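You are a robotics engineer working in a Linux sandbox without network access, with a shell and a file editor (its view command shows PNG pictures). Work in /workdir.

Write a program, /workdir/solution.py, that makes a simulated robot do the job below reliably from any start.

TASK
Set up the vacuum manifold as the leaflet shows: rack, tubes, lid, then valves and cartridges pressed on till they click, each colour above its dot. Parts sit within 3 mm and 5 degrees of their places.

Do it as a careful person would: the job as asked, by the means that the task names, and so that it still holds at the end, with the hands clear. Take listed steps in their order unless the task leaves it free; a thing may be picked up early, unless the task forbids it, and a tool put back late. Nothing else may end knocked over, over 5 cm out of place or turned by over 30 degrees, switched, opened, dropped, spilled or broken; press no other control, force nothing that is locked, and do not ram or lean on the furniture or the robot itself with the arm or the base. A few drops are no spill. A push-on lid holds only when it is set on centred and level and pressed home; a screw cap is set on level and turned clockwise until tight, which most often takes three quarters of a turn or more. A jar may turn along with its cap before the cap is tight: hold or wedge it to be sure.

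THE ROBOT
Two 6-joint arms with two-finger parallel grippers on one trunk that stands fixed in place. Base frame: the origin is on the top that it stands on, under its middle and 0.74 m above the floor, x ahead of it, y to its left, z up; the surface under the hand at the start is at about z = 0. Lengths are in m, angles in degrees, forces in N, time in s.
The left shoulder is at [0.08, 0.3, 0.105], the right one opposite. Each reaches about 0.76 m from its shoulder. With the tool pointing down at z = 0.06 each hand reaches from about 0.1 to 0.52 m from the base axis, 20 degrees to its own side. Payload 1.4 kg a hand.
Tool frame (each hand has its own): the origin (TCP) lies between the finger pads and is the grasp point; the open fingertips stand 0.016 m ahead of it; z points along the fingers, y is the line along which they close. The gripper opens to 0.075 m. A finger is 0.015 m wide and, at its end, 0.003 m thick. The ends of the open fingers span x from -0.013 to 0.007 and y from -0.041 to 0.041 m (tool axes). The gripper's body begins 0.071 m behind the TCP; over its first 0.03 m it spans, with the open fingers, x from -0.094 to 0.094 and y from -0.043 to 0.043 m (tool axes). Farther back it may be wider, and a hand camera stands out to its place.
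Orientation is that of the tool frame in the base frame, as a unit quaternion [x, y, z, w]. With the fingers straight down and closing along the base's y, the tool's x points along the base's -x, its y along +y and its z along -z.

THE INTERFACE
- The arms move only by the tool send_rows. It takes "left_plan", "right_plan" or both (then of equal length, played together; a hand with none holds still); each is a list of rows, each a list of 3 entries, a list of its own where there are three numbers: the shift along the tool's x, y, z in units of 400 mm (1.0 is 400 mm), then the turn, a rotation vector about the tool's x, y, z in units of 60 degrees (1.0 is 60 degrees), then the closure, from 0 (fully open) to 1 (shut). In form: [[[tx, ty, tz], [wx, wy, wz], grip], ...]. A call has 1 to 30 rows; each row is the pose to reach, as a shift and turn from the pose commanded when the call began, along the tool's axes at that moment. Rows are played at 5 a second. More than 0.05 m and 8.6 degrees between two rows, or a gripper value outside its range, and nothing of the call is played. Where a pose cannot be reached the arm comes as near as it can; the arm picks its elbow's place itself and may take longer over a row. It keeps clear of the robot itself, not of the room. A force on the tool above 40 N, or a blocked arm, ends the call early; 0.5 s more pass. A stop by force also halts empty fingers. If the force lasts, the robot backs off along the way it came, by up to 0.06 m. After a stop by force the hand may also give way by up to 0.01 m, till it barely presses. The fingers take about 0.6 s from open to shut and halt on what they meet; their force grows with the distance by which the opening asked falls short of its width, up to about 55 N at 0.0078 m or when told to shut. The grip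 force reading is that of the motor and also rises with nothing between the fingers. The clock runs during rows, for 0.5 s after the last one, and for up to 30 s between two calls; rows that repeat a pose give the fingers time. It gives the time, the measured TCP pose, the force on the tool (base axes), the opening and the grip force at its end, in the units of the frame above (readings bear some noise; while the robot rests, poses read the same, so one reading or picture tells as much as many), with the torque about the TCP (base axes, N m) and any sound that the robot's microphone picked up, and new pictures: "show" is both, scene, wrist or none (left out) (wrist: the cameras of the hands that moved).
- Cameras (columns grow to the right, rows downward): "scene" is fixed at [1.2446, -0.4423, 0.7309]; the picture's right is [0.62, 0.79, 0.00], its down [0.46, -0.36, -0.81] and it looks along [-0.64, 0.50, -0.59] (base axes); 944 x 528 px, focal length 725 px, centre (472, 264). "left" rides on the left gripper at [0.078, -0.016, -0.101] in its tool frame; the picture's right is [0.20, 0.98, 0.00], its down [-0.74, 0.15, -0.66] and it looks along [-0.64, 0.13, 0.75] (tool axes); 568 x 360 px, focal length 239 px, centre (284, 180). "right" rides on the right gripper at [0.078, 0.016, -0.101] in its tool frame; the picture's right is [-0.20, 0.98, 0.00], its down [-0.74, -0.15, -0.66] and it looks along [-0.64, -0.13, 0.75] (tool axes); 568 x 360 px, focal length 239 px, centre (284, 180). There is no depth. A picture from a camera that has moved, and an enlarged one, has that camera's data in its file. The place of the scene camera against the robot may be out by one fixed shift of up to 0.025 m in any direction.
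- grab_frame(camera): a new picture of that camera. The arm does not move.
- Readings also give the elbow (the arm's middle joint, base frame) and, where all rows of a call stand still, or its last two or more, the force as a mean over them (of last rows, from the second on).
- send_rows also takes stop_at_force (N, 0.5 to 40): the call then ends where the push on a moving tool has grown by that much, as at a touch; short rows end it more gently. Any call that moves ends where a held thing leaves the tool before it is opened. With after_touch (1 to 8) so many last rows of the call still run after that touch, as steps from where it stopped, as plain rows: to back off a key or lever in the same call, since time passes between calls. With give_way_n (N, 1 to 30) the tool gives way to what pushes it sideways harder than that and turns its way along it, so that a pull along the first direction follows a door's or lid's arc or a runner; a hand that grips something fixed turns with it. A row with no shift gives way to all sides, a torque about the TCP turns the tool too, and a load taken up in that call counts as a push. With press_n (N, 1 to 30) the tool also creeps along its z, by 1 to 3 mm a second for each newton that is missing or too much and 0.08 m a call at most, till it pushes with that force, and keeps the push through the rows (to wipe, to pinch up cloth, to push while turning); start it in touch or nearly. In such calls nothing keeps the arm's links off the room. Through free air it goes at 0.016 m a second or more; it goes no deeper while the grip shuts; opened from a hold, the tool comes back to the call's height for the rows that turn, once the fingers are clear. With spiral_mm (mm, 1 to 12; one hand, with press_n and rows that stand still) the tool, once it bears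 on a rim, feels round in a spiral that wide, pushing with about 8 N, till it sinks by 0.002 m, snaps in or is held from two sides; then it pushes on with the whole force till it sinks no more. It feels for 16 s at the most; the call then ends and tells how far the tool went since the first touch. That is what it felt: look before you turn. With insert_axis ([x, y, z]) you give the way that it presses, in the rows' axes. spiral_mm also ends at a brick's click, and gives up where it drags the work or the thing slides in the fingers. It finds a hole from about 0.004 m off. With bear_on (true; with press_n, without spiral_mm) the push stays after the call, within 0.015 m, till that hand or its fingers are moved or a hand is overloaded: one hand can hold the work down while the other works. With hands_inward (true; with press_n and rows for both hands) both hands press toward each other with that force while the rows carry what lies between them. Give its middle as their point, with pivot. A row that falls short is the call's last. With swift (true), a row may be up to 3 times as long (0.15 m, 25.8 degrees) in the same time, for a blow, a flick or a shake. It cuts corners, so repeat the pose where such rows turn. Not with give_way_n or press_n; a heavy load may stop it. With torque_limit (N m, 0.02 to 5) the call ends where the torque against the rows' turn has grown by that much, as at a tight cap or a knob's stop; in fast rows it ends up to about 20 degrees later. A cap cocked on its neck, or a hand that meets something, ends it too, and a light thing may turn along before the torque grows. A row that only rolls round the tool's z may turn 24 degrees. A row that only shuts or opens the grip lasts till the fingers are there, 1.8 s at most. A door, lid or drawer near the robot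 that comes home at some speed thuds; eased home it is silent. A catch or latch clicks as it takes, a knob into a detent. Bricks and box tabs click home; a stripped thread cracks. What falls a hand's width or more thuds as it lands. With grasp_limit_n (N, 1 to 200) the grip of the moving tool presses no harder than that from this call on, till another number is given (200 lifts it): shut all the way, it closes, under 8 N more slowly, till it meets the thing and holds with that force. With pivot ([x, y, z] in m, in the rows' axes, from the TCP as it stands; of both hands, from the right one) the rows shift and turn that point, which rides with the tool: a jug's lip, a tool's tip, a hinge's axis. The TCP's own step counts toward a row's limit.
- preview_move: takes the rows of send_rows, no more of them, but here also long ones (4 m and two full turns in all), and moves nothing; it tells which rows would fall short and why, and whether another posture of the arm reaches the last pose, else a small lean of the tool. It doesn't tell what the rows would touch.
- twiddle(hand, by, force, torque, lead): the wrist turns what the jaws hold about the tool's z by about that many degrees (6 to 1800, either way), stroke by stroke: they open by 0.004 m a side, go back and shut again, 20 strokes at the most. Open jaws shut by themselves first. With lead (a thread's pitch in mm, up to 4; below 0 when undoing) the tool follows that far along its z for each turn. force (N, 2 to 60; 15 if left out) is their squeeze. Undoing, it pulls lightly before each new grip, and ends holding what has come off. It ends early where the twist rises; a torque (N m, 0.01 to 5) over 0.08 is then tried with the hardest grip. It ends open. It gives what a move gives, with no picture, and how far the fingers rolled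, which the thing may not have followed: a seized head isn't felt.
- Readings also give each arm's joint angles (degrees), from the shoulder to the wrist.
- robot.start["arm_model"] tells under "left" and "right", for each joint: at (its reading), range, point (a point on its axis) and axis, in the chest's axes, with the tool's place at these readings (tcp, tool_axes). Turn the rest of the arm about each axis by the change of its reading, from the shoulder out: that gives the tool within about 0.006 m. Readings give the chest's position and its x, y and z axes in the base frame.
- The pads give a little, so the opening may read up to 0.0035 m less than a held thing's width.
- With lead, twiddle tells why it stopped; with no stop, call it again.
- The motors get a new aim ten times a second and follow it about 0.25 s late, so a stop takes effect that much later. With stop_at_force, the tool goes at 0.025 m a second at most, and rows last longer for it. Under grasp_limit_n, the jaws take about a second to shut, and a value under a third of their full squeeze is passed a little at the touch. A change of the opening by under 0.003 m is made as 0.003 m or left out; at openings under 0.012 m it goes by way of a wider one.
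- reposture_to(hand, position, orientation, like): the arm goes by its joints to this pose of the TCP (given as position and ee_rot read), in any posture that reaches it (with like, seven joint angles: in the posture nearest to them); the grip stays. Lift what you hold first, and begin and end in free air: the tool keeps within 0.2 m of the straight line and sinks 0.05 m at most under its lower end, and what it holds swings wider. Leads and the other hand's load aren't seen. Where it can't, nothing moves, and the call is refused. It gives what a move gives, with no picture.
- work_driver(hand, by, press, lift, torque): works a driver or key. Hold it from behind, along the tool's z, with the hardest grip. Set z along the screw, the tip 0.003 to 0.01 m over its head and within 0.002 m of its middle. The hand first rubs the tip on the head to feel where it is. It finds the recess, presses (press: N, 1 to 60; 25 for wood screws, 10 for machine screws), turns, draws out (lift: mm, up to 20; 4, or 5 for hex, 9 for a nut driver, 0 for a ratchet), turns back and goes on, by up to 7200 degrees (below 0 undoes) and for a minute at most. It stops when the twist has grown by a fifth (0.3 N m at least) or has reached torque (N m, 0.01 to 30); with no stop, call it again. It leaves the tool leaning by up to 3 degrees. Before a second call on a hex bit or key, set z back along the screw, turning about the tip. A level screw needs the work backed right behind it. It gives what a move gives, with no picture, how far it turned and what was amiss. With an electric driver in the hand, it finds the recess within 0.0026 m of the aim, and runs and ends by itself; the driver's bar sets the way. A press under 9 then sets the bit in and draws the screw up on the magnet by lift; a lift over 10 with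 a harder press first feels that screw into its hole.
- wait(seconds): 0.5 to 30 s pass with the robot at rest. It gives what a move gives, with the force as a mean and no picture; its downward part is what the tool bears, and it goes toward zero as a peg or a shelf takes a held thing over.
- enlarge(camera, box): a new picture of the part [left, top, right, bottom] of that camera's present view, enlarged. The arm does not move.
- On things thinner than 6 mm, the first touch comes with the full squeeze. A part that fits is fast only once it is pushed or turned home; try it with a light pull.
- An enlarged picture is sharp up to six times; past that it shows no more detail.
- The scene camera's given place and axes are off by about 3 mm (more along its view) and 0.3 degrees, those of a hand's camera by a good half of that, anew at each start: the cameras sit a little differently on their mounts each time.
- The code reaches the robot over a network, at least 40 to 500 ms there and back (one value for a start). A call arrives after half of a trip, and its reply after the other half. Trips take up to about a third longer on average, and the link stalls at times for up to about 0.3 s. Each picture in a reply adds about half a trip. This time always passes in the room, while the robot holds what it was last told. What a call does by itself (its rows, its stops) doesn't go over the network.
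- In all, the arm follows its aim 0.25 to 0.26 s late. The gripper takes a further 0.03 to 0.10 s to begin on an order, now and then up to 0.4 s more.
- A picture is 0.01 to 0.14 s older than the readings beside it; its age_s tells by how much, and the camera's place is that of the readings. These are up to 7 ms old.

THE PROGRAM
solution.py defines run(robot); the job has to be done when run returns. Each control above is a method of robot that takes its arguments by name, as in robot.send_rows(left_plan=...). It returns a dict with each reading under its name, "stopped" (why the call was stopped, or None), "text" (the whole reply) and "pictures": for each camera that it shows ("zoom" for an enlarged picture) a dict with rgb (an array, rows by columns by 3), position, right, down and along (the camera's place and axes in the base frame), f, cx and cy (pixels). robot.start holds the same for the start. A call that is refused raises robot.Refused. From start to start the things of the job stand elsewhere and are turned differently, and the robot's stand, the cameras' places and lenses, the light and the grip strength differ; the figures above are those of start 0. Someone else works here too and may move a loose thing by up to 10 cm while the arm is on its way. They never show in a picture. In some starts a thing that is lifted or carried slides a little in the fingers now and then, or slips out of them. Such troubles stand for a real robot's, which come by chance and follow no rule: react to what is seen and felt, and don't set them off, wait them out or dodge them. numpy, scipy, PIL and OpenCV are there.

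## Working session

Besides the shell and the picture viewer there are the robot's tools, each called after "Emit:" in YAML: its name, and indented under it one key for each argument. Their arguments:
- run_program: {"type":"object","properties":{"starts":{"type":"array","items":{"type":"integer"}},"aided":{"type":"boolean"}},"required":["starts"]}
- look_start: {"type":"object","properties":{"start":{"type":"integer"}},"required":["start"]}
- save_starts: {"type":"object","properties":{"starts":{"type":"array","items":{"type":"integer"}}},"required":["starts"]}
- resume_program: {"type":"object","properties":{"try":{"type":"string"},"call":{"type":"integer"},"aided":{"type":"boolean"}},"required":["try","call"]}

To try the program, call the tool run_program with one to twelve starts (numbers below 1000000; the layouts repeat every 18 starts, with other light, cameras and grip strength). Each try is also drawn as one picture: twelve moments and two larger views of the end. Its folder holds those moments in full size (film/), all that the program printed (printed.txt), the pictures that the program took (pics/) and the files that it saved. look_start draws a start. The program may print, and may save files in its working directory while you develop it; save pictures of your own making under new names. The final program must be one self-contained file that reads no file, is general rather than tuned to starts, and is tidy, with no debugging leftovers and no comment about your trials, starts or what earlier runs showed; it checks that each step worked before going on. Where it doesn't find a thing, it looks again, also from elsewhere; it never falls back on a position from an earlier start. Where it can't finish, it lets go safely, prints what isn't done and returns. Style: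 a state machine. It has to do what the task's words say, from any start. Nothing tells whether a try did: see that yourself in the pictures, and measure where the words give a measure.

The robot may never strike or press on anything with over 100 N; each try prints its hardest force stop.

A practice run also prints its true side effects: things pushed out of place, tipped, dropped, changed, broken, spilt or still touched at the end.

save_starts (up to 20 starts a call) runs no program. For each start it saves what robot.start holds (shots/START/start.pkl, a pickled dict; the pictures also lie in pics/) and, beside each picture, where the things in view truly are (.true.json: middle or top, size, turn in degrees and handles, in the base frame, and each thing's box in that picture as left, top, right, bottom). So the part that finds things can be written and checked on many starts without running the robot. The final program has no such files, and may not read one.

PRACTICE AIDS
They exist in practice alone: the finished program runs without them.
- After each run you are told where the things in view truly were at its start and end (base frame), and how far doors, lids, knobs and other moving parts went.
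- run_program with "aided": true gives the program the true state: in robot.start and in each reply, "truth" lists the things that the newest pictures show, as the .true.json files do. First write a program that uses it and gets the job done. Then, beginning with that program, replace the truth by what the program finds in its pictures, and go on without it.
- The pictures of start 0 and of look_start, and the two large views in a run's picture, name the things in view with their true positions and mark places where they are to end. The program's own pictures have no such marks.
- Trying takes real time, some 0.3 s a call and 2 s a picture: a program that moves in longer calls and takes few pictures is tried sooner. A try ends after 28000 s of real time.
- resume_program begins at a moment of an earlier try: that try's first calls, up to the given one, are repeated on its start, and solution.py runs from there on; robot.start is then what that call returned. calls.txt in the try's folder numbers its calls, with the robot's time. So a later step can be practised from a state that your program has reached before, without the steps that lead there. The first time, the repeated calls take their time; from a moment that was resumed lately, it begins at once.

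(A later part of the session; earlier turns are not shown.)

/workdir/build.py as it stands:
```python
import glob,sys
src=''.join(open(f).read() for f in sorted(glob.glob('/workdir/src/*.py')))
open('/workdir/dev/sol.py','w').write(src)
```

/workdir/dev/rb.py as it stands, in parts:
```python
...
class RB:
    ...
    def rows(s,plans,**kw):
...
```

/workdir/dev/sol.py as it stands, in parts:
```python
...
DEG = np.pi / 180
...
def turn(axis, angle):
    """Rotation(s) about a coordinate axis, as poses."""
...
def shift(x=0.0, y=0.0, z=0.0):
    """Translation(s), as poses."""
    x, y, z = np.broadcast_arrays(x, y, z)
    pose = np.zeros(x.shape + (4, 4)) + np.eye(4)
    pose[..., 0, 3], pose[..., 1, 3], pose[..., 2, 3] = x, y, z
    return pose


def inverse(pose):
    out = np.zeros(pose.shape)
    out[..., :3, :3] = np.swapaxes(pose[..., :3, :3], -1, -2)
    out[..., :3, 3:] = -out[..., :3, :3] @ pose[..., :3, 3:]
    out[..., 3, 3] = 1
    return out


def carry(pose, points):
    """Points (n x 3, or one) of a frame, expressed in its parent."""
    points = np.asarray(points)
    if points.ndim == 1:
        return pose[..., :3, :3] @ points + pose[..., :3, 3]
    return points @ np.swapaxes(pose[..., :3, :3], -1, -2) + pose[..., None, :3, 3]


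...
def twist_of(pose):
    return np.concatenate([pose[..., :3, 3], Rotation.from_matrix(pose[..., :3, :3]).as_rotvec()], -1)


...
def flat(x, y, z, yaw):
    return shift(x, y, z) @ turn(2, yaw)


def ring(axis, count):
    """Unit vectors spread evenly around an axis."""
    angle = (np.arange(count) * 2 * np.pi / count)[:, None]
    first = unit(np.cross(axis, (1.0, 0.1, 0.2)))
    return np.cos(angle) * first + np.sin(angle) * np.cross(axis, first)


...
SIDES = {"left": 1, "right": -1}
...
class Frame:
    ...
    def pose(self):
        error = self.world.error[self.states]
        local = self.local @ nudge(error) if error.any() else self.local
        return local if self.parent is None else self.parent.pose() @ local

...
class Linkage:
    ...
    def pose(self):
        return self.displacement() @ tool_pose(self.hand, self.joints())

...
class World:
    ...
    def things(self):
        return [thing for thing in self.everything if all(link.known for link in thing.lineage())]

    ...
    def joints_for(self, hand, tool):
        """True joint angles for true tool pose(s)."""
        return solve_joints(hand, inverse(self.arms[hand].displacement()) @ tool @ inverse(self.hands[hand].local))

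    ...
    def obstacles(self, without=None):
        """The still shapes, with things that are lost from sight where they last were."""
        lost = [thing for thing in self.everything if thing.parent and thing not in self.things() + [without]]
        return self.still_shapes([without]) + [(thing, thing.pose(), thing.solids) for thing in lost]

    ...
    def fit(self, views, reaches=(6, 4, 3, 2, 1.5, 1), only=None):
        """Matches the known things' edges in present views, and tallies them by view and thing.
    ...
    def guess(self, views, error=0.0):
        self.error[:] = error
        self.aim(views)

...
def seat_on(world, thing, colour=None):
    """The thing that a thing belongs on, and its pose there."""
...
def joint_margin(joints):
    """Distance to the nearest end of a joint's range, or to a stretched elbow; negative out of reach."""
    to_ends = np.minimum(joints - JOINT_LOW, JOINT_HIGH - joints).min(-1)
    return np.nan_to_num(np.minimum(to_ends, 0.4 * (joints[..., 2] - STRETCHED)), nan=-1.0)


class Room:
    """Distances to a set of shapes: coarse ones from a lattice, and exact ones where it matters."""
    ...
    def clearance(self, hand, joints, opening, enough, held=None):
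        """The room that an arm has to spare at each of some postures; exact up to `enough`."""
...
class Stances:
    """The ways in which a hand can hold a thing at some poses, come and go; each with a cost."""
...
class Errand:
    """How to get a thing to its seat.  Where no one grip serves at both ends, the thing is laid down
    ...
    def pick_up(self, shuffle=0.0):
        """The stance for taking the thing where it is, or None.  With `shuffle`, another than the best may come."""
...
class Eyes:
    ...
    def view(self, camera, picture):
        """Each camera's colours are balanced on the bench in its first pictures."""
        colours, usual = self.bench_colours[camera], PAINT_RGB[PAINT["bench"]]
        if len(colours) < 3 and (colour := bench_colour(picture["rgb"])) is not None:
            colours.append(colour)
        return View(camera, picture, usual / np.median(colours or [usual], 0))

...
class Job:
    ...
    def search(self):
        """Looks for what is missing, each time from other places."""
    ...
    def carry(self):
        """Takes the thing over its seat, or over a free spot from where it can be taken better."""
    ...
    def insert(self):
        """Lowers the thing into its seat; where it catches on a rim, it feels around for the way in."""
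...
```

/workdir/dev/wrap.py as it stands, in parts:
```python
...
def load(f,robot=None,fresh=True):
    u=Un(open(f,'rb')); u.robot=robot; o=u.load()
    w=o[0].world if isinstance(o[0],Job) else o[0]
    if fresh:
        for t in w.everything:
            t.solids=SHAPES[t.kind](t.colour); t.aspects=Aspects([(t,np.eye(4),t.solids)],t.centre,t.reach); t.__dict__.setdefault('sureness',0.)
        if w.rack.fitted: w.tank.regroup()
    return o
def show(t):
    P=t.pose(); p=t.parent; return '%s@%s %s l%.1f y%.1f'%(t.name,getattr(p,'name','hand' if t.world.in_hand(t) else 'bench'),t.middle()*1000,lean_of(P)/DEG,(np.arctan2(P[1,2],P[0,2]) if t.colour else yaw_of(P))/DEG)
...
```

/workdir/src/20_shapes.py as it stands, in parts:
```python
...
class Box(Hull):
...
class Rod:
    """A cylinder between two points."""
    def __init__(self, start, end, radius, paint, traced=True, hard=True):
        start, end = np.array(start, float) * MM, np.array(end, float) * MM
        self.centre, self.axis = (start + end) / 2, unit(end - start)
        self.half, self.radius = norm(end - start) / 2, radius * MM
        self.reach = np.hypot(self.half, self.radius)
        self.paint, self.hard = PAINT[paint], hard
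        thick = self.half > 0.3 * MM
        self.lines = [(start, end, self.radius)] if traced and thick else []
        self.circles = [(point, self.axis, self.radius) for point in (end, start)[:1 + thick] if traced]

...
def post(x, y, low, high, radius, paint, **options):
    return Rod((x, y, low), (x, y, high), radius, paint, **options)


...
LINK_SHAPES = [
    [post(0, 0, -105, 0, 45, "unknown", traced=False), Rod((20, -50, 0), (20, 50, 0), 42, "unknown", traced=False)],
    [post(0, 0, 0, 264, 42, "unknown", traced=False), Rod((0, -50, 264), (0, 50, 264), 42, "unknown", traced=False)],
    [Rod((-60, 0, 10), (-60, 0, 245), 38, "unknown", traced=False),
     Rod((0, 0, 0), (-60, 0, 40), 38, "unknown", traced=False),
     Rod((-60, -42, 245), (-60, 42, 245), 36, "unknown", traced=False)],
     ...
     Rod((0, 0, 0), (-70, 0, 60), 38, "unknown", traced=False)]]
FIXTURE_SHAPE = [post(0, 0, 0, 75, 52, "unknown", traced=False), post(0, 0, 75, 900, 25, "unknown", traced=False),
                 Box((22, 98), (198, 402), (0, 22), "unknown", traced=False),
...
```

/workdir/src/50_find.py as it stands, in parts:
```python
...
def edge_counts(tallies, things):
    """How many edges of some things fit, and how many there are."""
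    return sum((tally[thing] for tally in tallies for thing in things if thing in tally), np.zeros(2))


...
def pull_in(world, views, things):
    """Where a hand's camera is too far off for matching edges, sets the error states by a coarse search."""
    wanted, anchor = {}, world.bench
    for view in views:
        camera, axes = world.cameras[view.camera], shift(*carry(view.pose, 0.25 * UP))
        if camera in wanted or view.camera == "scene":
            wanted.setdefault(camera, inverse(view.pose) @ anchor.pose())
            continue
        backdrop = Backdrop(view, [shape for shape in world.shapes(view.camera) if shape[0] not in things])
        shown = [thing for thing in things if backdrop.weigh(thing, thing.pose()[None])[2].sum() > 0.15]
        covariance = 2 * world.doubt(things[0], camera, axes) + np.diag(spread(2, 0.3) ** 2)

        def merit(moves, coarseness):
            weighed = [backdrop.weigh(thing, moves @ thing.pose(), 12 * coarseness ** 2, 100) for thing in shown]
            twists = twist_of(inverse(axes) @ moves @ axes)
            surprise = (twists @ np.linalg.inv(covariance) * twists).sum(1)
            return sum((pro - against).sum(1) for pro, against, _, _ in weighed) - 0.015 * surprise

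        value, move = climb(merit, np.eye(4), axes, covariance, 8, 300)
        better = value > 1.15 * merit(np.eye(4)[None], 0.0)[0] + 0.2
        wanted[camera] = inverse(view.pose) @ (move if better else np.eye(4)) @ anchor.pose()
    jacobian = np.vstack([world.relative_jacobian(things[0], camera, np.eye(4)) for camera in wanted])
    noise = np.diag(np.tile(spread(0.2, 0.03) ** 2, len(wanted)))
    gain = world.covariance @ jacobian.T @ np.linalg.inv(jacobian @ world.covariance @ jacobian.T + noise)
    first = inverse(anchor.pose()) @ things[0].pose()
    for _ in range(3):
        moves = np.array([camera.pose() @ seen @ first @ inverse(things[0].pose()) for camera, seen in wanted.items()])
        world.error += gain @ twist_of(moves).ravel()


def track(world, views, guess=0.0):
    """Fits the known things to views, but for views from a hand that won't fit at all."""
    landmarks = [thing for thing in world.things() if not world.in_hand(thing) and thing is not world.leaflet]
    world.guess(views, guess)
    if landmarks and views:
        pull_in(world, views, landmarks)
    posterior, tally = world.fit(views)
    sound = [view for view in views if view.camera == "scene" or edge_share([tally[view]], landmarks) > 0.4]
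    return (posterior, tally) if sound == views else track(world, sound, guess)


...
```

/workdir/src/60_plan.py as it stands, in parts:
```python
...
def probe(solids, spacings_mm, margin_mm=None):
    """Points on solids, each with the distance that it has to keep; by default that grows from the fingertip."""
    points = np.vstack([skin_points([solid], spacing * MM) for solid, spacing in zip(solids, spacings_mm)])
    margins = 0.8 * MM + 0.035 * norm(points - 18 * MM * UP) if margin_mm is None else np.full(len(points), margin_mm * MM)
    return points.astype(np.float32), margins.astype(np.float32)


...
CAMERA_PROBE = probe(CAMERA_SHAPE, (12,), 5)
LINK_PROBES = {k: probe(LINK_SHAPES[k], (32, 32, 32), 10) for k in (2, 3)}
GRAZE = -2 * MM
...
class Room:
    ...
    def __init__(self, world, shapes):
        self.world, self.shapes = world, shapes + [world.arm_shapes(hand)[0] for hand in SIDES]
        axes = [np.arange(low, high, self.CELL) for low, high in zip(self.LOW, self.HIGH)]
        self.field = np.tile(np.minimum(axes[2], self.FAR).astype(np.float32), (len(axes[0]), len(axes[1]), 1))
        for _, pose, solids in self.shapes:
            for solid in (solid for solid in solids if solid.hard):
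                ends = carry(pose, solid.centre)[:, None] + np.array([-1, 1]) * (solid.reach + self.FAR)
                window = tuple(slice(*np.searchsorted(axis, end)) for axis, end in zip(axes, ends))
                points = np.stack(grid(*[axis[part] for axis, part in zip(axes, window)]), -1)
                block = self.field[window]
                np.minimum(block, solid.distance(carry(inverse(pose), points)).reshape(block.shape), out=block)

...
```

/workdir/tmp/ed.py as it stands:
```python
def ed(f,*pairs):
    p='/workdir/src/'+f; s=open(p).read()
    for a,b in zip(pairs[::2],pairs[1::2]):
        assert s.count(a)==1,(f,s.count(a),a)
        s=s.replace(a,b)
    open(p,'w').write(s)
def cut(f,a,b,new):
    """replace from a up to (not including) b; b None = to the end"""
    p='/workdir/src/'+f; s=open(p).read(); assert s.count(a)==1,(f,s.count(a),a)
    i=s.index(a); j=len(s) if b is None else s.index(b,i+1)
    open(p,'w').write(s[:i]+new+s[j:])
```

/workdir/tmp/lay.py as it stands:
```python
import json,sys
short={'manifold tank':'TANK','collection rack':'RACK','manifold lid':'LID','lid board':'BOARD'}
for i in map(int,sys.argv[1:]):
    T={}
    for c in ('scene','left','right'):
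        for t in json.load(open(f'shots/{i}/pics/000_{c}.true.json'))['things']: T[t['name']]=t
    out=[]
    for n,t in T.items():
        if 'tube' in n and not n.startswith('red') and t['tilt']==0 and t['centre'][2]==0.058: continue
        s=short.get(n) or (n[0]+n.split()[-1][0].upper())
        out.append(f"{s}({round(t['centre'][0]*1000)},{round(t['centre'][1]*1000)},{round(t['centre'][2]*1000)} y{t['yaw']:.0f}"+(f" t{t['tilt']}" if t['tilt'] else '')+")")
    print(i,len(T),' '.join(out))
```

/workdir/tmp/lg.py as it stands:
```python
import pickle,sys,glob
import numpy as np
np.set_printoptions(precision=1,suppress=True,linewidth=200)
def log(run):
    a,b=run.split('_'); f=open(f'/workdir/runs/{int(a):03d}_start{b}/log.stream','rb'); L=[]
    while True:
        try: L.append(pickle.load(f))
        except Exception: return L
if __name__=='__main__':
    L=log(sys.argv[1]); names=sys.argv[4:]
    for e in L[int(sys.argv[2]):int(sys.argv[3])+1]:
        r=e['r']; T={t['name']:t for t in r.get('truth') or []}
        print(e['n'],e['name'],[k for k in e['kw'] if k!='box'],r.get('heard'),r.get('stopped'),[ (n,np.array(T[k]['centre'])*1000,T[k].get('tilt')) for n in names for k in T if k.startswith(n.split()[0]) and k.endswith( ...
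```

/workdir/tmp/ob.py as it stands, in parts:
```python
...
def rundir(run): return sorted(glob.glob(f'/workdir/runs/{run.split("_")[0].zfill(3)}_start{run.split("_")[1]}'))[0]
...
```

View /workdir/tmp/m.png

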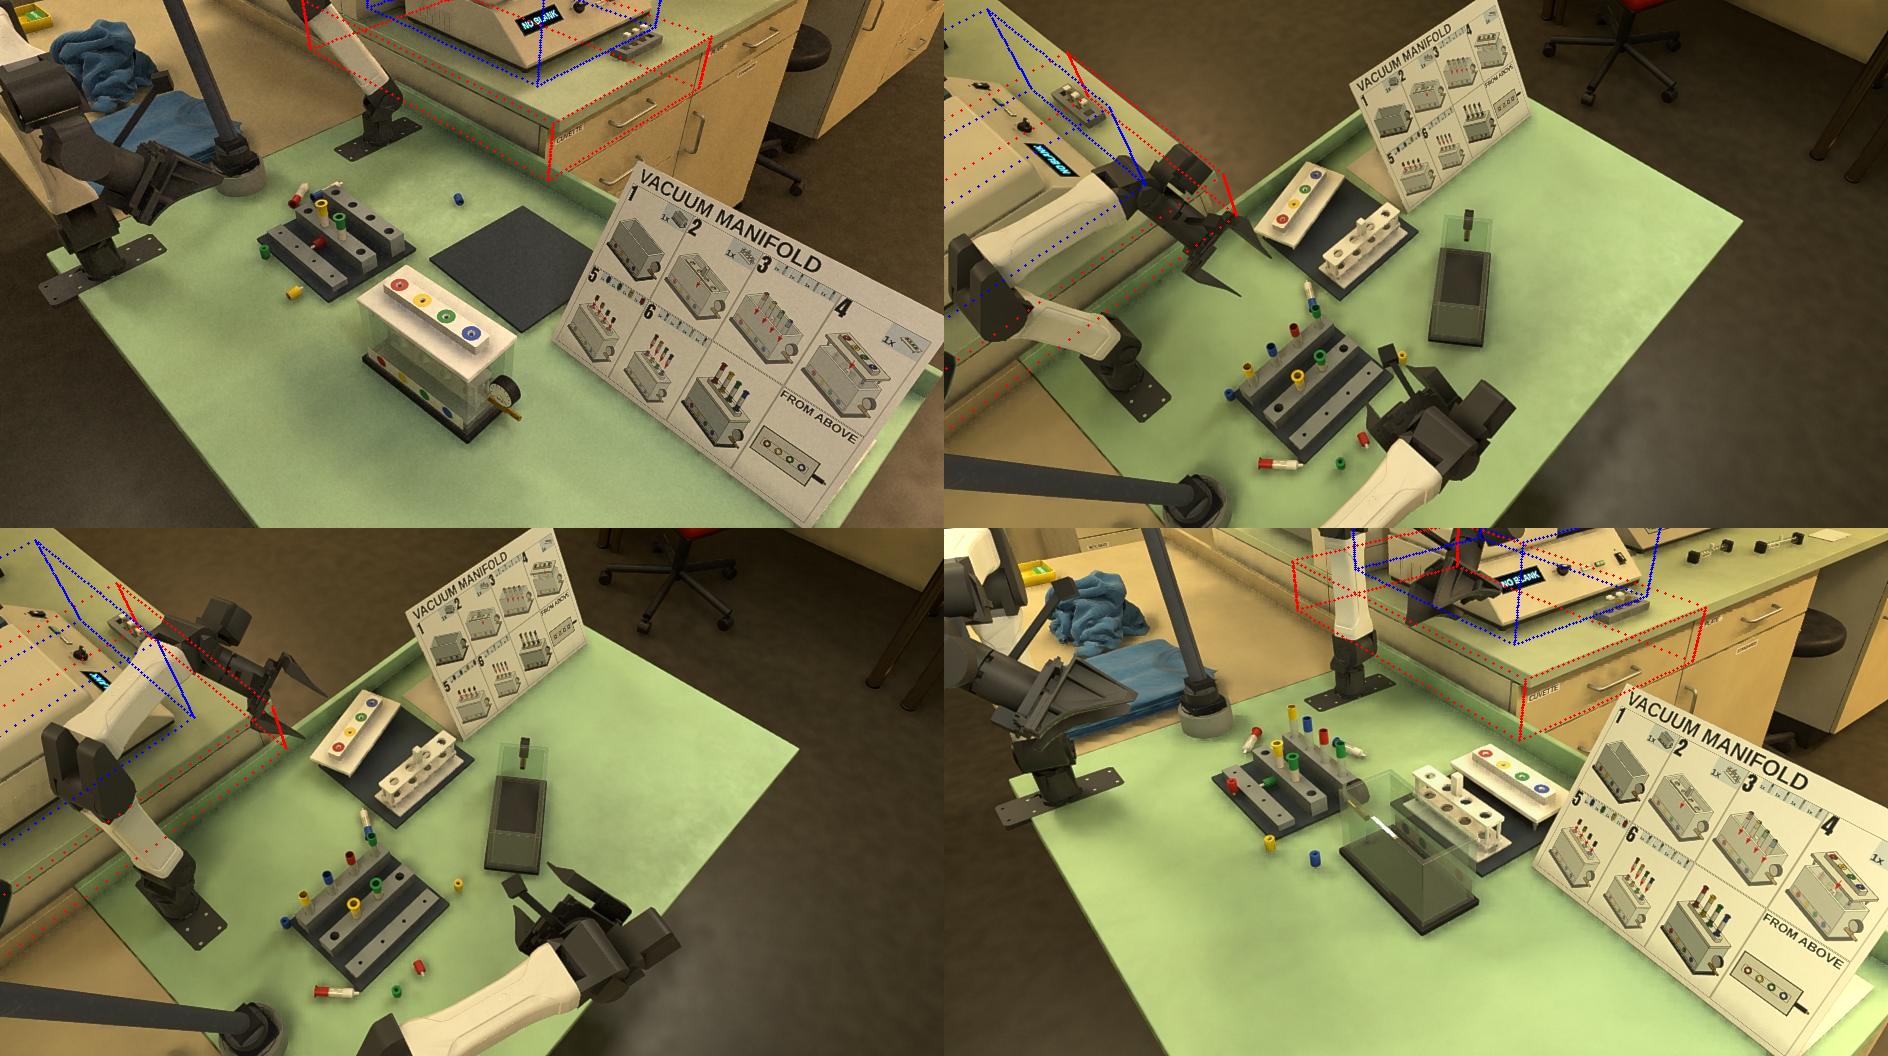

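```bash
cd /workdir/tmp && python3 - <<'E'
from ed import *
ed('20_shapes.py','''    [post(0, 0, 0, 264, 42, "unknown", traced=False), Rod((0, -50, 264), (0, 50, 264), 42, "unknown", traced=False)],
    [Rod((-60, 0, 10), (-60, 0, 245), 38, "unknown", traced=False),
''','''    [post(0, 0, 0, 264, 42, "unknown", traced=False)],
    [Rod((0, -50, 0), (0, 50, 0), 42, "unknown", traced=False),
     Rod((-60, 0, 10), (-60, 0, 245), 38, "unknown", traced=False),
''')
cut('20_shapes.py','FIXTURE_SHAPE = [',None,'''FIXTURE_SHAPE = [  # the mast, the arms' feet, the bench's upstand, the counter beside it and its instrument
    post(0, 0, 0, 75, 52, "unknown", traced=False), post(0, 0, 75, 900, 25, "unknown", traced=False),
    Box((22, 98), (198, 402), (0, 22), "unknown", traced=False),
    Box((22, 98), (-402, -198), (0, 22), "unknown", traced=False),
    Box((-100, 1150), (420, 440), (0, 55), "unknown", traced=False),
    Box((-350, 440), (432, 800), (0, 138), "unknown", traced=False),
    Box((-350, 310), (535, 800), (138, 330), "unknown", traced=False)]
''')
ed('60_plan.py','probe(LINK_SHAPES[k], (32, 32, 32), 10)','probe(LINK_SHAPES[k], itertools.repeat(32), 10)',
'''                ends = carry(pose, solid.centre)[:, None] + np.array([-1, 1]) * (solid.reach + self.FAR)
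                window = tuple(slice(*np.searchsorted(axis, end)) for axis, end in zip(axes, ends))
''','''                corners = carry(pose, solid.corners)
                ends = zip(corners.min(0) - self.FAR, corners.max(0) + self.FAR)
                window = tuple(slice(*np.searchsorted(axis, end)) for axis, end in zip(axes, ends))
''')
E
grep -n "corners" ../src/*.py | grep -v 20_shapes; python3 - <<'E'
import sys; sys.path.insert(0,'/workdir/tmp')
from lg import *
L=log('15_2')
for e in L[308:318]:
    r=e['r']; T={t['name']:t for t in r.get('truth') or []}
    v=T.get('blue flow valve'); print(e['n'],r.get('left_position'),r.get('left_gripper_width'),v and (v['centre'],v['tilt']))
E
awk -F'[][ ]' '$2>=310&&$2<=440' ../runs/015_start2/trace.txt | grep -v hardest | cut -c1-200 | grep -E "GRASP|CARRY|inhand|BACK|LAY|Setb|press"
```

```text
../src/60_plan.py:40:                corners = carry(pose, solid.corners)
../src/60_plan.py:41:                ends = zip(corners.min(0) - self.FAR, corners.max(0) + self.FAR)
308 [0.3267, 0.262, 0.0665] 0.0336 ([0.334, 0.262, 0.015], 0)
309 None None ([0.334, 0.262, 0.015], 0)
310 None None ([0.334, 0.262, 0.015], 0)
311 [0.3352, 0.2547, 0.0768] 0.0336 ([0.334, 0.262, 0.015], 0)
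312 [0.3355, 0.2585, 0.0327] 0.034 ([0.339, 0.261, 0.01], 58)
313 [0.3345, 0.2555, 0.0316] 0.0336 ([0.339, 0.26, 0.01], 62)
314 [0.338, 0.2517, 0.0366] 0.0 ([0.345, 0.268, 0.008], 90)
315 [0.3381, 0.2515, 0.0367] 0.0 ([0.345, 0.268, 0.008], 90)
316 [0.3381, 0.2514, 0.0368] 0.034 ([0.345, 0.268, 0.008], 90)
317 [0.3381, 0.2582, 0.0827] 0.034 ([0.345, 0.268, 0.008], 90)
[310 663s] GRASP  blue valve@bench [343.  262.3  14.5] l0.2 y-14.5 left slant -40 at [ 5.5  0.  33.7] open 34 cost 4.2 q [-39.  13. 130.  46. -39.  78.] 
[314 671s] !! Setback: the fingers missed the blue valve
[334 723s] GRASP  blue valve@bench [353.6 268.3   7.7] l89.9 y-28.0 left slant 90 at [-11.   0.  22.] open 34 cost 1.5 q [-10.  20. 107.  54.   0.  18.] 
[339 735s] CARRY  w 14.8 
[345 750s]   look 0.8s left hand [0.2 0.9 0.1]  inhand [-1.2  0.1 -1.4 -0.1  1.1  0.1];
[351 756s]   look 0.7s left hand [-0.1 -0.6  0.1]  inhand [ 0.2  0.   0.  -0.   0.1 -0. ];
[354 763s]   press 25.0 height 0.2
[364 781s] GRASP  green valve@bench [245.5 -89.1  14.5] l0.4 y-53.1 left slant 54 at [-10.1   0.   24.8] open 34 cost 3.9 q [-74.  12. 130.  -9. -26. -23.] 
[369 793s] CARRY  w 15.2 
[371 803s] LAY_DOWN   
[373 803s]   look 0.2s left hand [-0.  -1.1 -0.3]  inhand [-0.1  0.   0.1 -0.  -0.3  0. ];
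[383 817s] GRASP  green valve@bench [253.6 305.1   7.8] l90.0 y-80.3 left slant 90 at [-11.   0.  18.] open 34 cost 0.9 q [-13.  -9. 139.  52.   0.  68.] 
[387 826s] CARRY  w 14.8 
[392 835s]   look 0.7s left hand [0.7 1.1 0. ]  inhand [-0.7  0.1 -1.6 -0.1 -0.4 -0. ];
[397 840s]   look 2.5s left hand [-0.2  0.   0.3]  inhand [-0.7  0.   1.1 -0.  10.  -0. ];
[397 840s] BACK_OUT  off [-1.9 -0.4 12.7 -0.  10.   0. ] 
[398 844s] CARRY  w 14.8 
[400 853s] LAY_DOWN   
[402 853s]   look 0.3s left hand [-0.5 -0.1  0.5]  inhand [-0.4 -0.  -0.2  0.  -0.5 -0. ];
[409 862s] GRASP  green valve@bench [272.9 338.7   7.8] l90.0 y1.8 left slant 90 at [-11.  -0.  18.] open 34 cost 0.7 q [  8.   3. 127.  51.  -0.   7.] 
[413 872s] CARRY  w 14.8 
[418 880s]   look 1.3s left hand [0.2 4.7 8.5]  inhand [-0. -0. -0.  0.  0.  0.];
[426 890s]   look 1.3s left hand [-1.7 -0.9  2.6]  inhand [-0. -0. -0.  0.  0.  0.];
[430 900s]   press 25.0 height 5.5
```

```bash
cd /workdir/tmp && python3 - <<'E'
from ed import *
ed('20_shapes.py','''        self.reach = np.hypot(self.half, self.radius)
''','''        self.reach = np.hypot(self.half, self.radius)
        self.corners = np.vstack([point + np.sqrt(2) * self.radius * ring(self.axis, 4) for point in (start, end)])
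''')
E
cd .. && python3 build.py && cd tmp && python3 ob.py -m 15_2:310,418
```

```text
found ['blue valve'] sure {'tank': 237, 'lid': 190, 'red valve': 65, 'yellow valve': 178, 'green valve': 186, 'blue valve': 159}
15_2 310 1.2s ['blue valve@bench [343.  262.3  14.5] l0.2 y-14.5']
found [] sure {'tank': 237, 'lid': 190, 'red valve': 76, 'yellow valve': 178, 'green valve': 186, 'blue valve': 159}
15_2 418 1.0s ['green valve@hand [671.  -48.8 182.3] l0.5 y-59.2 [-1.   0.1 -1.2 -0.1 -0.4 -0. ]']
```

View /workdir/tmp/m.png

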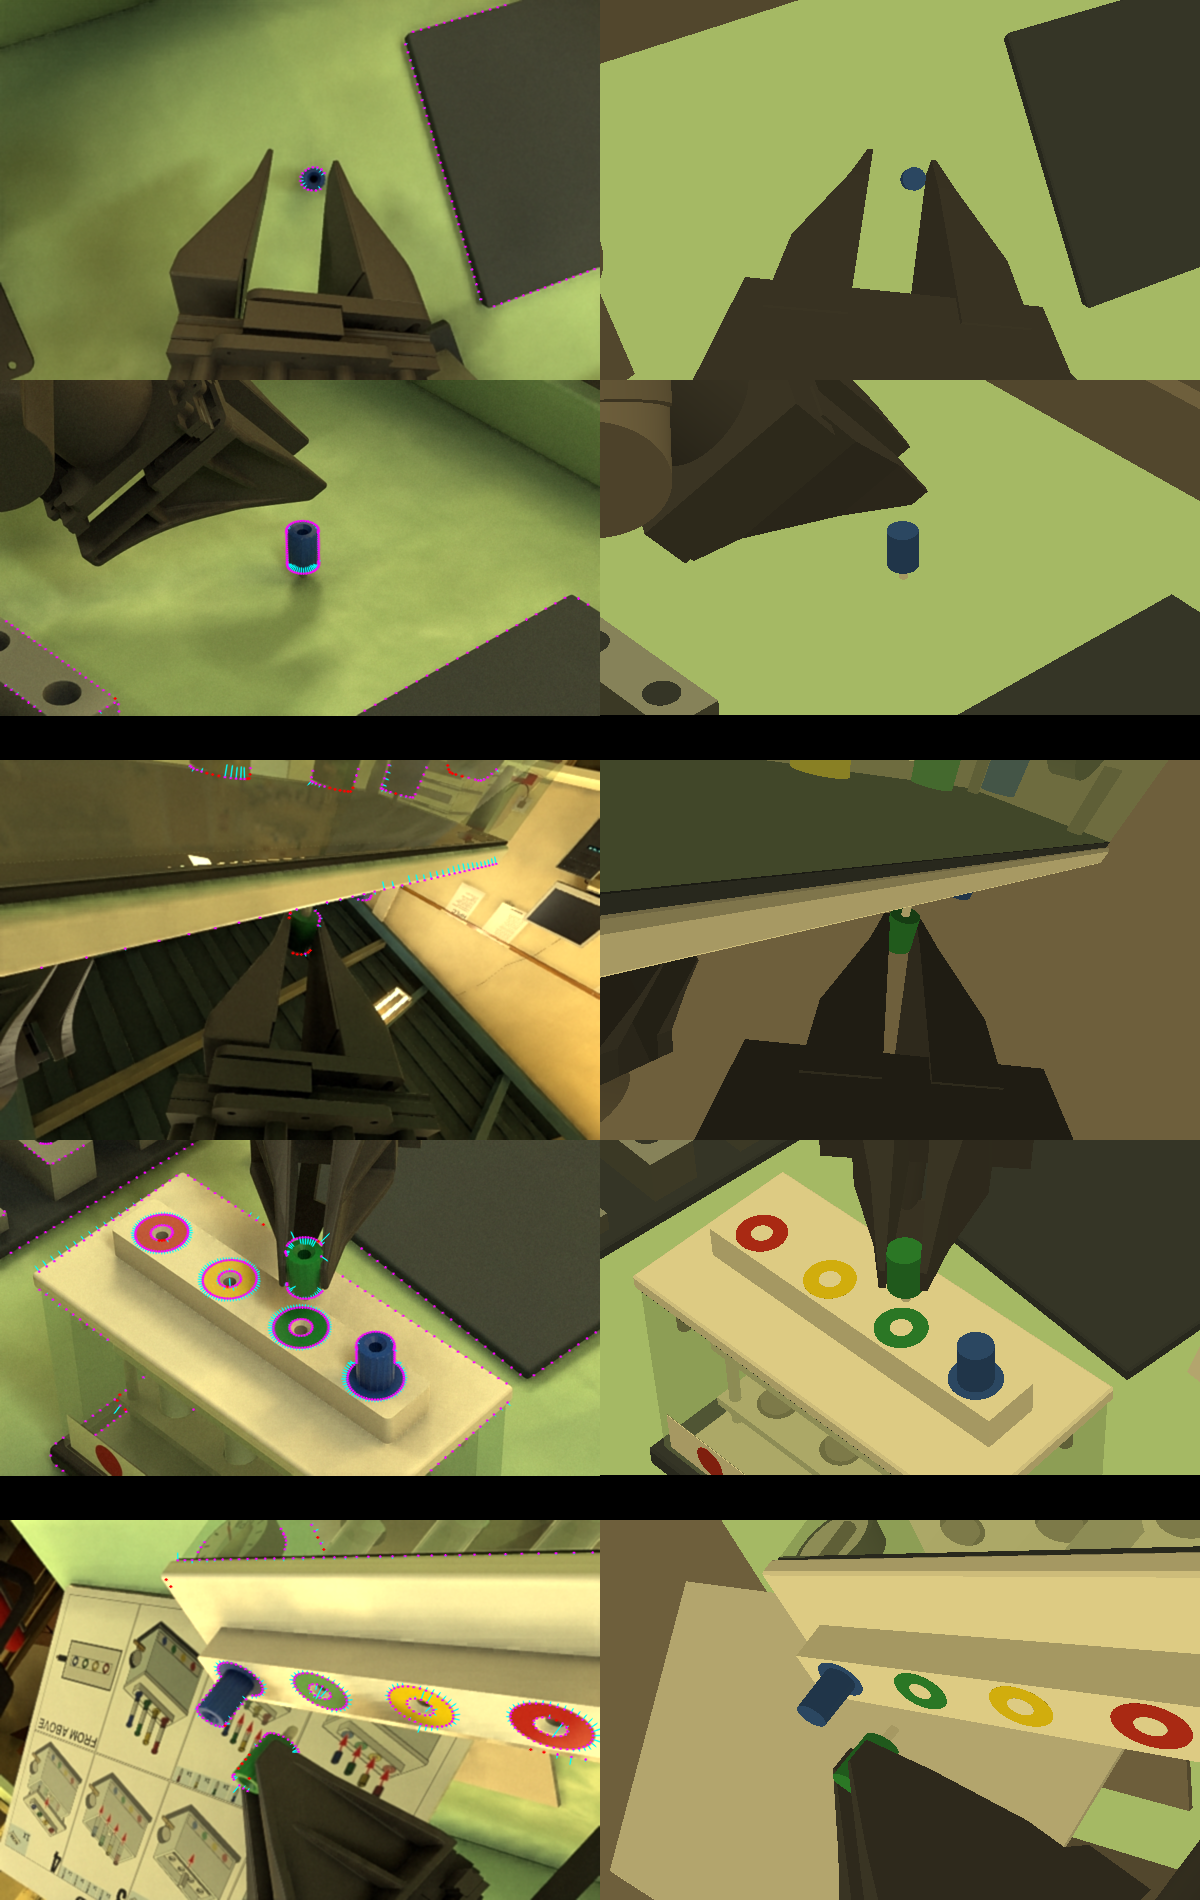

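```bash
cd /workdir/tmp && python3 - <<'E'
from ed import *
ed('50_find.py','''    """Where a hand's camera is too far off for matching edges, sets the error states by a coarse search."""
    wanted, anchor = {}, world.bench
''','''    """Where a hand's camera seems too far off for matching edges, sets the error states by a coarse search.
    Tells whether that was so."""
    wanted, anchor, moved = {}, world.bench, False
''','''        wanted[camera] = inverse(view.pose) @ (move if better else np.eye(4)) @ anchor.pose()
''','''        wanted[camera] = inverse(view.pose) @ (move if better else np.eye(4)) @ anchor.pose()
        moved |= better
''','''        world.error += gain @ twist_of(moves).ravel()
''','''        world.error += gain @ twist_of(moves).ravel()
    return moved
''','''    world.guess(views, guess)
    if landmarks and views:
        pull_in(world, views, landmarks)
    posterior, tally = world.fit(views)
''','''    fits = []
    for coarse in (False, True):
        world.guess(views, guess)
        if not coarse or landmarks and views and pull_in(world, views, landmarks):
            fits.append((*world.fit(views), world.error.copy()))
    posterior, tally, error = max(fits, key=lambda fit: edge_counts(fit[1].values(), world.things()) @ (1, -0.3))
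    world.guess(views, error)
''')
E
cd .. && python3 build.py && cd tmp && awk -F'[][ ]' '$2>=225&&$2<=245' ../runs/015_start11/trace.txt | cut -c1-200 | head; cat > p11.py <<'E'
from ob import *
run,n=sys.argv[1].split(':')
job,nm=W.load(rundir(run)+f'/snap/s{n}.pkl'); w=job.world; th=job.thing; print(nm,W.show(th),W.show(w.tank))
ok=Stances.keep
def keep(s,rows):
    if len(s.poses)==1 or '-a' in sys.argv: print(s.hand,len(s.poses),'keep',rows.sum(),'of',len(rows),end='; ')
    ok(s,rows)
Stances.keep=keep
e=Errand(w,th,np.random.default_rng(0)); print()
def gs(G): return '(s%.0f h%.0f %s)'%(np.arccos(-G[2,2])/DEG,np.arctan2(-G[0,1],G[1,1])/DEG,(G[:3,3]*1000).round())
for h in SIDES: print(h,'grips',len(e.grips[h].tools),'seat',np.isfinite(e.seating[h]).sum(),[gs(e.grips[h].tools[k])+'%.1f'%e.seating[h][k] for k in np.argsort(e.seating[h])[:4]])
t=time.time(); st=e.pick_up(); print(); print(time.time()-t,st and (st.hand,gs(inverse(st.pose)@st.tool),st.cost,st.opening,w.joints_for(st.hand,st.tool)/DEG))
if 'rests' in vars(e): p,v,o=e.rests; print(len(p),np.isfinite(v).sum(),{h:np.isfinite(o[h]).sum() for h in o})
E
python3 p11.py 15_11:235 -a
```

```text
[227 511s]   look 0.7s right hand [ 0.3  0.2 -0.3]  inhand [-0.3 -0.   0.1  0.   0.2  0. ];
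[227 511s]   settle 0.9 in 0
[227 511s] INSERT  off [ 0.5 -0.7 63.  -0.2 -0.6 -0. ] 
[229 517s] RELEASE  off [-0.9  2.6 11.1  0.5 -0.3  0. ] 
[232 522s] VERIFY   
[235 522s]   look 2.4s right hand [ 0.3 -0.4  0.1] 
[235 522s] CHOOSE   (real 835 cpu 82)
[235 522s] REACH lid  
[235 522s] INSPECT   
[240 540s]   look 1.3s right hand [ 1.4 -0.4 -1.1] 
choose blue tube@rack [599.5 -77.1  67.4] l0.5 y154.4 tank@bench [607.  -36.5  62.4] l0.1 y-99.9
left 6 keep 1728 of 39528; left 6 keep 394 of 1728; left 6 keep 394 of 394; left 6 keep 394 of 394; right 6 keep 3606 of 39528; right 6 keep 1082 of 3606; right 6 keep 1082 of 1082; right 6 keep 1082 of 1082; 
left grips 183 seat 24 ['(s67 h-0 [-11.   0.  95.])1.2', '(s67 h-0 [-5.  0. 93.])1.3', '(s82 h-0 [-5.  0. 92.])1.3', '(s75 h-0 [-5.  0. 92.])1.3']
right grips 183 seat 48 ['(s60 h-0 [-11.   0.  97.])1.0', '(s67 h-0 [-5.  0. 93.])1.1', '(s67 h-0 [-11.   0.  95.])1.1', '(s60 h-0 [-5.  0. 94.])1.1']
left 1 keep 300 of 6588; left 1 keep 0 of 300; left 1 keep 0 of 0; left 1 keep 0 of 0; right 1 keep 605 of 6588; right 1 keep 2 of 605; right 1 keep 2 of 2; right 1 keep 2 of 2; left 150 keep 7459 of 54900; left 150 keep 2642 of 7459; left 150 keep 2629 of 2642; left 150 keep 2584 of 2629; right 150 keep 6603 of 54900; right 150 keep 2882 of 6603; right 150 keep 2881 of 2882; right 150 keep 2844 of 2881; 
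2.2085258960723877 ('right', '(s54 h0 [-12.  -0.  99.])', np.float64(3.9521684723368025), np.float64(0.022), array([28.4, 32.7, 78.6, 18.8, 22.6, 18. ]))
150 150 {'left': np.int64(86), 'right': np.int64(98)}
```

```bash
cd /workdir/tmp && sed -i 's/th=job.thing; print(nm/th=[t for t in w.everything if t.name==sys.argv[2]][0]; print(nm/' p11.py && python3 p11.py 15_11:235 lid -a
```

```text
choose lid@bench [477.5 355.3  31.3] l6.3 y175.3 tank@bench [607.  -36.5  62.4] l0.1 y-99.9
left 1 keep 0 of 126; left 1 keep 0 of 0; left 1 keep 0 of 0; left 1 keep 0 of 0; right 1 keep 15 of 126; right 1 keep 7 of 15; right 1 keep 7 of 7; right 1 keep 7 of 7; 
left grips 126 seat 0 ['(s0 h-0 [-2.  0. 57.])inf', '(s0 h-0 [-2.  0. 60.])inf', '(s20 h-0 [-6.  0. 56.])inf', '(s20 h-0 [-6.  0. 58.])inf']
right grips 126 seat 7 ['(s82 h180 [45. -0. 45.])0.9', '(s75 h180 [45. -0. 46.])0.9', '(s82 h180 [51. -0. 46.])1.0', '(s75 h180 [51. -0. 47.])1.0']
left 1 keep 54 of 126; left 1 keep 36 of 54; left 1 keep 36 of 36; left 1 keep 36 of 36; right 1 keep 0 of 126; right 1 keep 0 of 0; right 1 keep 0 of 0; right 1 keep 0 of 0; left 64 keep 2075 of 8064; left 64 keep 1097 of 2075; left 64 keep 1080 of 1097; left 64 keep 1049 of 1080; right 64 keep 2451 of 8064; right 64 keep 1752 of 2451; right 64 keep 1744 of 1752; right 64 keep 1734 of 1744; 
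0.6785552501678467 None
64 0 {'left': np.int64(0), 'right': np.int64(7)}
```

```bash
cd /workdir/tmp && cat > p11b.py <<'E'
from ob import *
job,nm=W.load(rundir('15_11')+f'/snap/s235.pkl'); w=job.world; th=w.lid
holder,seat=seat_on(w,th); seat=holder.pose()@seat
room=Room(w,w.obstacles(th)+[(th,seat,th.solids)])
B=flat(0.4,-0.2,0,0); 
for h in SIDES:
  for hd in (0,180):
    for x in (0,-20,-40,-60):
      out=''
      for sl in (-75,-67,-60,-54,-48,-42,42,48,54,57,60,64,67,71,75,82):
        G=turn(2,hd*DEG)@shift(x*MM,0,46.5*MM)@turn(1,np.pi-sl*DEG)@shift(2*MM,0,-11*MM)
        q=w.joints_for(h,shift(z=np.array([0,.032,.042]))@seat@G); m=joint_margin(q)/DEG
        if m[0]>0:
            cam=carry(G@w.cameras[h].local,CAMERA_PROBE[0])[:,2].min()*1000; body=carry(G,HAND_PROBES[h][0])[:,2].min()*1000
            print(h,hd,x,sl,'margin',m,'q',(q[0]/DEG).round(),'clear',room.clearance(h,q[:1],.04,.02)*1000,'bench cam %.0f body %.0f'%(cam,body))
E
python3 p11b.py; python3 - <<'E'
import json
for i in range(18):
    T={}
    for c in ('scene','left','right'):
        for t in json.load(open(f'/workdir/shots/{i}/pics/000_{c}.true.json'))['things']: T[t['name']]=t
    print(i,*[(n[-4:],[round(v*1000) for v in T[n]['centre'][:2]],round(T[n]['yaw']),T[n]['tilt']) for n in ('manifold tank','manifold lid','collection rack') if n in T])
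E
```

```text
right 180 0 67 margin [  8.5 -57.3 -57.3] q [ 15.  57.  35.  44. -57. -39.] clear [-5.] bench cam -2 body 12
right 180 0 71 margin [13.4  8.4  5.9] q [ 14.  52.  47.  31. -60. -35.] clear [-7.3] bench cam -13 body 2
right 180 0 75 margin [17.  13.7 12.3] q [ 14.  49.  56.  19. -62. -30.] clear [-8.7] bench cam -24 body -7
right 180 0 82 margin [21.9 19.8 19. ] q [ 13.  47.  68.  -5. -66. -18.] clear [-11.] bench cam -41 body -24
right 180 -20 64 margin [  5.9 -57.3 -57.3] q [ 14.  59.  28.  54. -55. -45.] clear [1.6] bench cam 6 body 20
right 180 -20 67 margin [ 10.5 -57.3 -57.3] q [ 13.  54.  40.  44. -58. -42.] clear [1.8] bench cam -2 body 12
right 180 -20 71 margin [14.7 10.4  8.4] q [ 12.  50.  51.  32. -61. -38.] clear [2.] bench cam -13 body 2
right 180 -20 75 margin [18.1 15.  13.8] q [ 12.  47.  59.  20. -64. -33.] clear [-3.3] bench cam -24 body -7
right 180 -20 82 margin [20.2 20.2 20.2] q [ 11.  45.  71.  -4. -68. -20.] clear [-5.1] bench cam -41 body -24
right 180 -40 64 margin [  8.2 -57.3 -57.3] q [ 12.  55.  34.  54. -57. -47.] clear [1.6] bench cam 6 body 20
right 180 -40 67 margin [ 11.9   5.1 -57.3] q [ 11.  52.  44.  45. -59. -45.] clear [1.8] bench cam -2 body 12
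right 180 -40 71 margin [15.7 11.6  9.9] q [ 10.  48.  53.  34. -62. -41.] clear [2.1] bench cam -13 body 2
right 180 -40 75 margin [19.  15.9 14.7] q [ 10.  46.  61.  22. -65. -35.] clear [2.5] bench cam -24 body -7
right 180 -40 82 margin [18.3 18.3 18.3] q [  9.  44.  73.  -3. -70. -22.] clear [3.2] bench cam -41 body -24
right 180 -60 60 margin [  1.6 -57.3 -57.3] q [ 11.  62.  18.  69. -54. -53.] clear [1.3] bench cam 17 body 30
right 180 -60 64 margin [  9.6 -57.3 -57.3] q [ 10.  53.  38.  55. -58. -51.] clear [1.6] bench cam 6 body 20
right 180 -60 67 margin [12.8  6.8  2.8] q [  9.  50.  46.  47. -61. -48.] clear [1.8] bench cam -2 body 12
right 180 -60 71 margin [16.4 12.4 10.7] q [  8.  47.  55.  37. -64. -44.] clear [2.1] bench cam -13 body 2
right 180 -60 75 margin [19.5 16.4 15.3] q [  8.  45.  62.  25. -67. -39.] clear [2.5] bench cam -24 body -7
right 180 -60 82 margin [16.4 16.4 16.4] q [  7.  42.  75.  -0. -72. -25.] clear [3.2] bench cam -41 body -24
0 ('tank', [572, 38], 178, 0) (' lid', [550, 295], 0, 0) ('rack', [550, 172], 0, 0)
1 ('tank', [590, 1], -6, 0) (' lid', [548, 361], -1, 7) ('rack', [515, 132], 178, 0)
2 ('tank', [662, -51], 3, 0) (' lid', [525, 338], 172, 7) ('rack', [600, 143], 109, 0)
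3 ('tank', [637, 49], -2, 0) (' lid', [440, 329], 153, 3) ('rack', [550, 172], 0, 0)
4 ('tank', [605, 26], 11, 0) (' lid', [220, 289], -67, 0) ('rack', [550, 172], 0, 0)
5 ('tank', [620, -28], 35, 0) (' lid', [535, 338], 16, 0) ('rack', [550, 172], 0, 0)
6 ('tank', [629, 9], 3, 0) (' lid', [514, 315], 168, 3) ('rack', [556, 145], -13, 0)
7 ('tank', [470, 0], 0, 0) (' lid', [470, 322], 164, 0) ('rack', [459, 147], 29, 0)
8 ('tank', [613, -28], 110, 0) (' lid', [531, 315], 167, 0) ('rack', [550, 172], 0, 0)
9 ('tank', [628, 17], 2, 0) (' lid', [427, 331], 159, 3) ('rack', [550, 172], 0, 0)
10 ('tank', [570, 0], 0, 0) (' lid', [209, 289], 74, 0) ('rack', [579, 174], 124, 0)
11 ('tank', [605, -32], -100, 0) (' lid', [474, 358], 175, 7) ('rack', [550, 172], 0, 0)
12 ('tank', [590, -49], 175, 0) (' lid', [550, 295], 0, 0) ('rack', [550, 172], 0, 0)
13 ('tank', [584, 2], 2, 0) (' lid', [385, 338], 175, 3) ('rack', [543, 153], -162, 0)
14 ('tank', [632, -30], -8, 0) (' lid', [550, 295], 0, 0) ('rack', [550, 172], 0, 0)
15 ('tank', [629, 2], 6, 0) (' lid', [542, 341], -158, 0) ('rack', [532, 143], -170, 0)
16 ('tank', [590, 7], -6, 0) (' lid', [500, 326], 149, 3) ('rack', [573, 135], 176, 0)
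17 ('tank', [613, 44], 4, 0) (' lid', [446, 298], 178, 3) ('rack', [545, 172], -1, 0)
```

```bash
cd /workdir/tmp && grep -h "GRASP  lid" ../runs/01[45]*/trace.txt | cut -d' ' -f3- | sed 's/.*y-\?[0-9.]* \(left\|right\)/\1/' ; grep -n -A12 INSPECT ../runs/015_start4/trace.txt | grep -v settle | cut -c1-220 | head -30; awk -F'[][ ]' '$2>=555&&$2<=580' ../runs/015_start7/trace.txt | cut -c1-200 | grep -E "REACH|cartridge"; tail -1 ../runs/015_start7/trace.txt; python3 p11.py 15_7:563 "yellow cartridge"; python3 lay.py 4 2>/dev/null || (cd ..; python3 tmp/lay.py 4)
```

```text
left slant 35 at [-7.9  0.  54.4] open 46 cost 6.4 q [-0. 27. 90. 29. -1. -0.] 
right slant -0 at [ 2.   0.  57.5] open 46 cost 4.0 q [ 56. -23. 138.  66.  -0. -82.] 
left slant 60 at [10.5  0.  50.3] open 46 cost 0.8 q [-77.  31.  99.   5. -43. -34.] 
left slant 60 at [-10.5   0.   50.3] open 46 cost 0.7 q [ 13.  17. 123. -17.  15.   2.] 
left slant 35 at [ 7.9 -0.  54.4] open 46 cost 4.0 q [  2.  29.  87.  32. -12. -16.] 
left slant 42 at [ 8.8  0.  53.3] open 46 cost 4.3 q [  3.  23.  98.  20. -10. -17.] 
right slant 60 at [-10.5   0.   50.3] open 46 cost 1.6 q [ 54.  59.  49.  21. -38. -25.] 
left slant 20 at [ 5.6  0.  56.2] open 46 cost 4.0 q [ 6. 29. 85. 50. 13. 34.] 
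right slant 60 at [-10.5   0.   50.3] open 46 cost 1.1 q [ 62.  50.  66.  16. -43. -31.] 
left slant 60 at [-10.5   0.   50.3] open 46 cost 3.4 q [  1.  15. 124. -18. -14.  -7.] 
right slant 60 at [-10.5   0.   50.3] open 46 cost 0.7 q [ 36.  -0. 141.  -8.  42.  31.] 
left slant 35 at [ 7.9  0.  54.4] open 46 cost 4.1 q [ 9. 25. 95. 29. 15. 11.] 
right slant 60 at [-10.5   0.   50.3] open 46 cost 1.2 q [ 62.  50.  66.  16. -42. -30.] 
left slant -0 at [ 2.   0.  57.5] open 46 cost 4.9 q [ 2. 26. 86. 66.  1. 28.] 
left slant 54 at [-10.1   0.   51.3] open 46 cost 1.6 q [ -48.   -9.  137.   66.  -52. -106.] 
left slant 20 at [-5.6  0.  56.2] open 46 cost 3.8 q [  3. -25. 139.  60.  19.  69.] 
right slant 60 at [-10.5   0.   50.3] open 46 cost 0.8 q [73. 47. 73.  4. 27. 19.] 
left slant 60 at [10.5  0.  50.3] open 46 cost 7.2 q [ 11.   3. 138. -17.  22.  15.] 
right slant 0 at [ 2.  -0.  57.5] open 46 cost 4.6 q [ 13.   6. 115.  60.   0.  38.] 
left slant 60 at [-10.5   0.   50.3] open 46 cost 0.7 q [-53.  44.  80.  -3.  -6.  -4.] 
left slant 67 at [50.9 -0.  49. ] open 46 cost 1.8 q [ 11.   8. 140. -32.  22.  11.] 
220:[411 893s] INSPECT   
221-[417 916s]   look 2.5s left hand [ 0.4 -0.8  0.4]  yellow cartridge@bench [238.1  -9.9  17. ] l87.7 y-168.2;
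222-[417 916s] CHOOSE   (real 1480 cpu 138)
223-[417 916s] REACH green cartridge  
224-[424 940s]   look 1.5s right hand [-0.2 -0.4 -0.4]  green cartridge@bench [251.5  47.6  21.9] l75.5 y-170.4;
225-[424 940s] REACH green cartridge  
226:[424 940s] INSPECT   
227-[429 958s]   look 1.7s right hand [ 0.  0. -0.]  green cartridge@bench [254.7  49.   16.9] l87.5 y-172.5;
228-[429 958s] CHOOSE   (real 1524 cpu 145)
229-[429 958s] REACH green cartridge  
230-[434 978s]   look 1.6s right hand [ 0.1 -0.5 -0.3] 
231-[434 978s] GRASP  green cartridge@bench [254.5  48.9  16.9] l87.4 y-172.8 right slant -90 at [13.  -0.   5.5] open 10 cost 18.2 q [ 48.  35.  84.  54. -14.  42.] 
234-[439 990s] CARRY  w 3.4 
235-[440 996s] LAY_DOWN   
236-[442 996s]   look 1.1s right hand [-1.2  0.1 -0.5]  inhand [ 5.4 -0.1  0.6  0.1  1.5  0. ];
237-[442 996s] CARRY  w 3.5 
238-[443 1000s] LAY_DOWN   
[563 1164s] REACH yellow cartridge  
[568 1185s] REACH yellow cartridge  
[570 1185s] REACH yellow cartridge  
[572 1185s] REACH yellow cartridge  
[576 1212s] REACH yellow cartridge  
[580 1230s] REACH yellow cartridge  
[639 1450s] END ['lid', 'rack', 'red tube', 'yellow tube', 'green tube', 'blue tube', 'green cartridge', 'blue cartridge', 'red valve', 'yellow valve', 'green valve', 'blue valve'] real 2471 cpu 270
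choose yellow cartridge@bench [139.4  44.   16.8] l87.6 y178.1 tank@bench [483.    1.2  62.4] l0.1 y0.1
left 1 keep 383 of 4392; left 1 keep 381 of 383; left 1 keep 381 of 381; left 1 keep 376 of 381; right 1 keep 381 of 4392; right 1 keep 379 of 381; right 1 keep 379 of 379; right 1 keep 373 of 379; 
left grips 122 seat 38 ['(s82 h-0 [-5.  0. 25.])0.2', '(s75 h-0 [-5.  0. 25.])0.2', '(s90 h-0 [-5.  0. 24.])0.2', '(s67 h-0 [-5.  0. 26.])0.2']
right grips 122 seat 40 ['(s82 h-0 [-5.  0. 25.])0.2', '(s90 h-0 [-5.  0. 24.])0.2', '(s75 h-0 [-5.  0. 25.])0.2', '(s67 h-0 [-5.  0. 26.])0.2']
left 1 keep 415 of 1708; left 1 keep 0 of 415; left 1 keep 0 of 0; left 1 keep 0 of 0; right 1 keep 374 of 1708; right 1 keep 0 of 374; right 1 keep 0 of 0; right 1 keep 0 of 0; 
1.6169955730438232 None
150 143 {'left': np.int64(76), 'right': np.int64(77)}
4 16 TANK(605,26,62 y11) RACK(550,172,57 y0) LID(220,289,27 y-67) rT(316,82,58 y0) rV(270,-67,23 y104) rC(455,85,9 y-13 t87) yV(351,-9,23 y-126) yC(235,-11,21 y91 t77) gV(306,-85,15 y-51) gC(249,51,17 y86 t88) bV(159,43,15 y37) bC(375,-128,9 y-33 t87) BOARD(550,240,4 y0)
```

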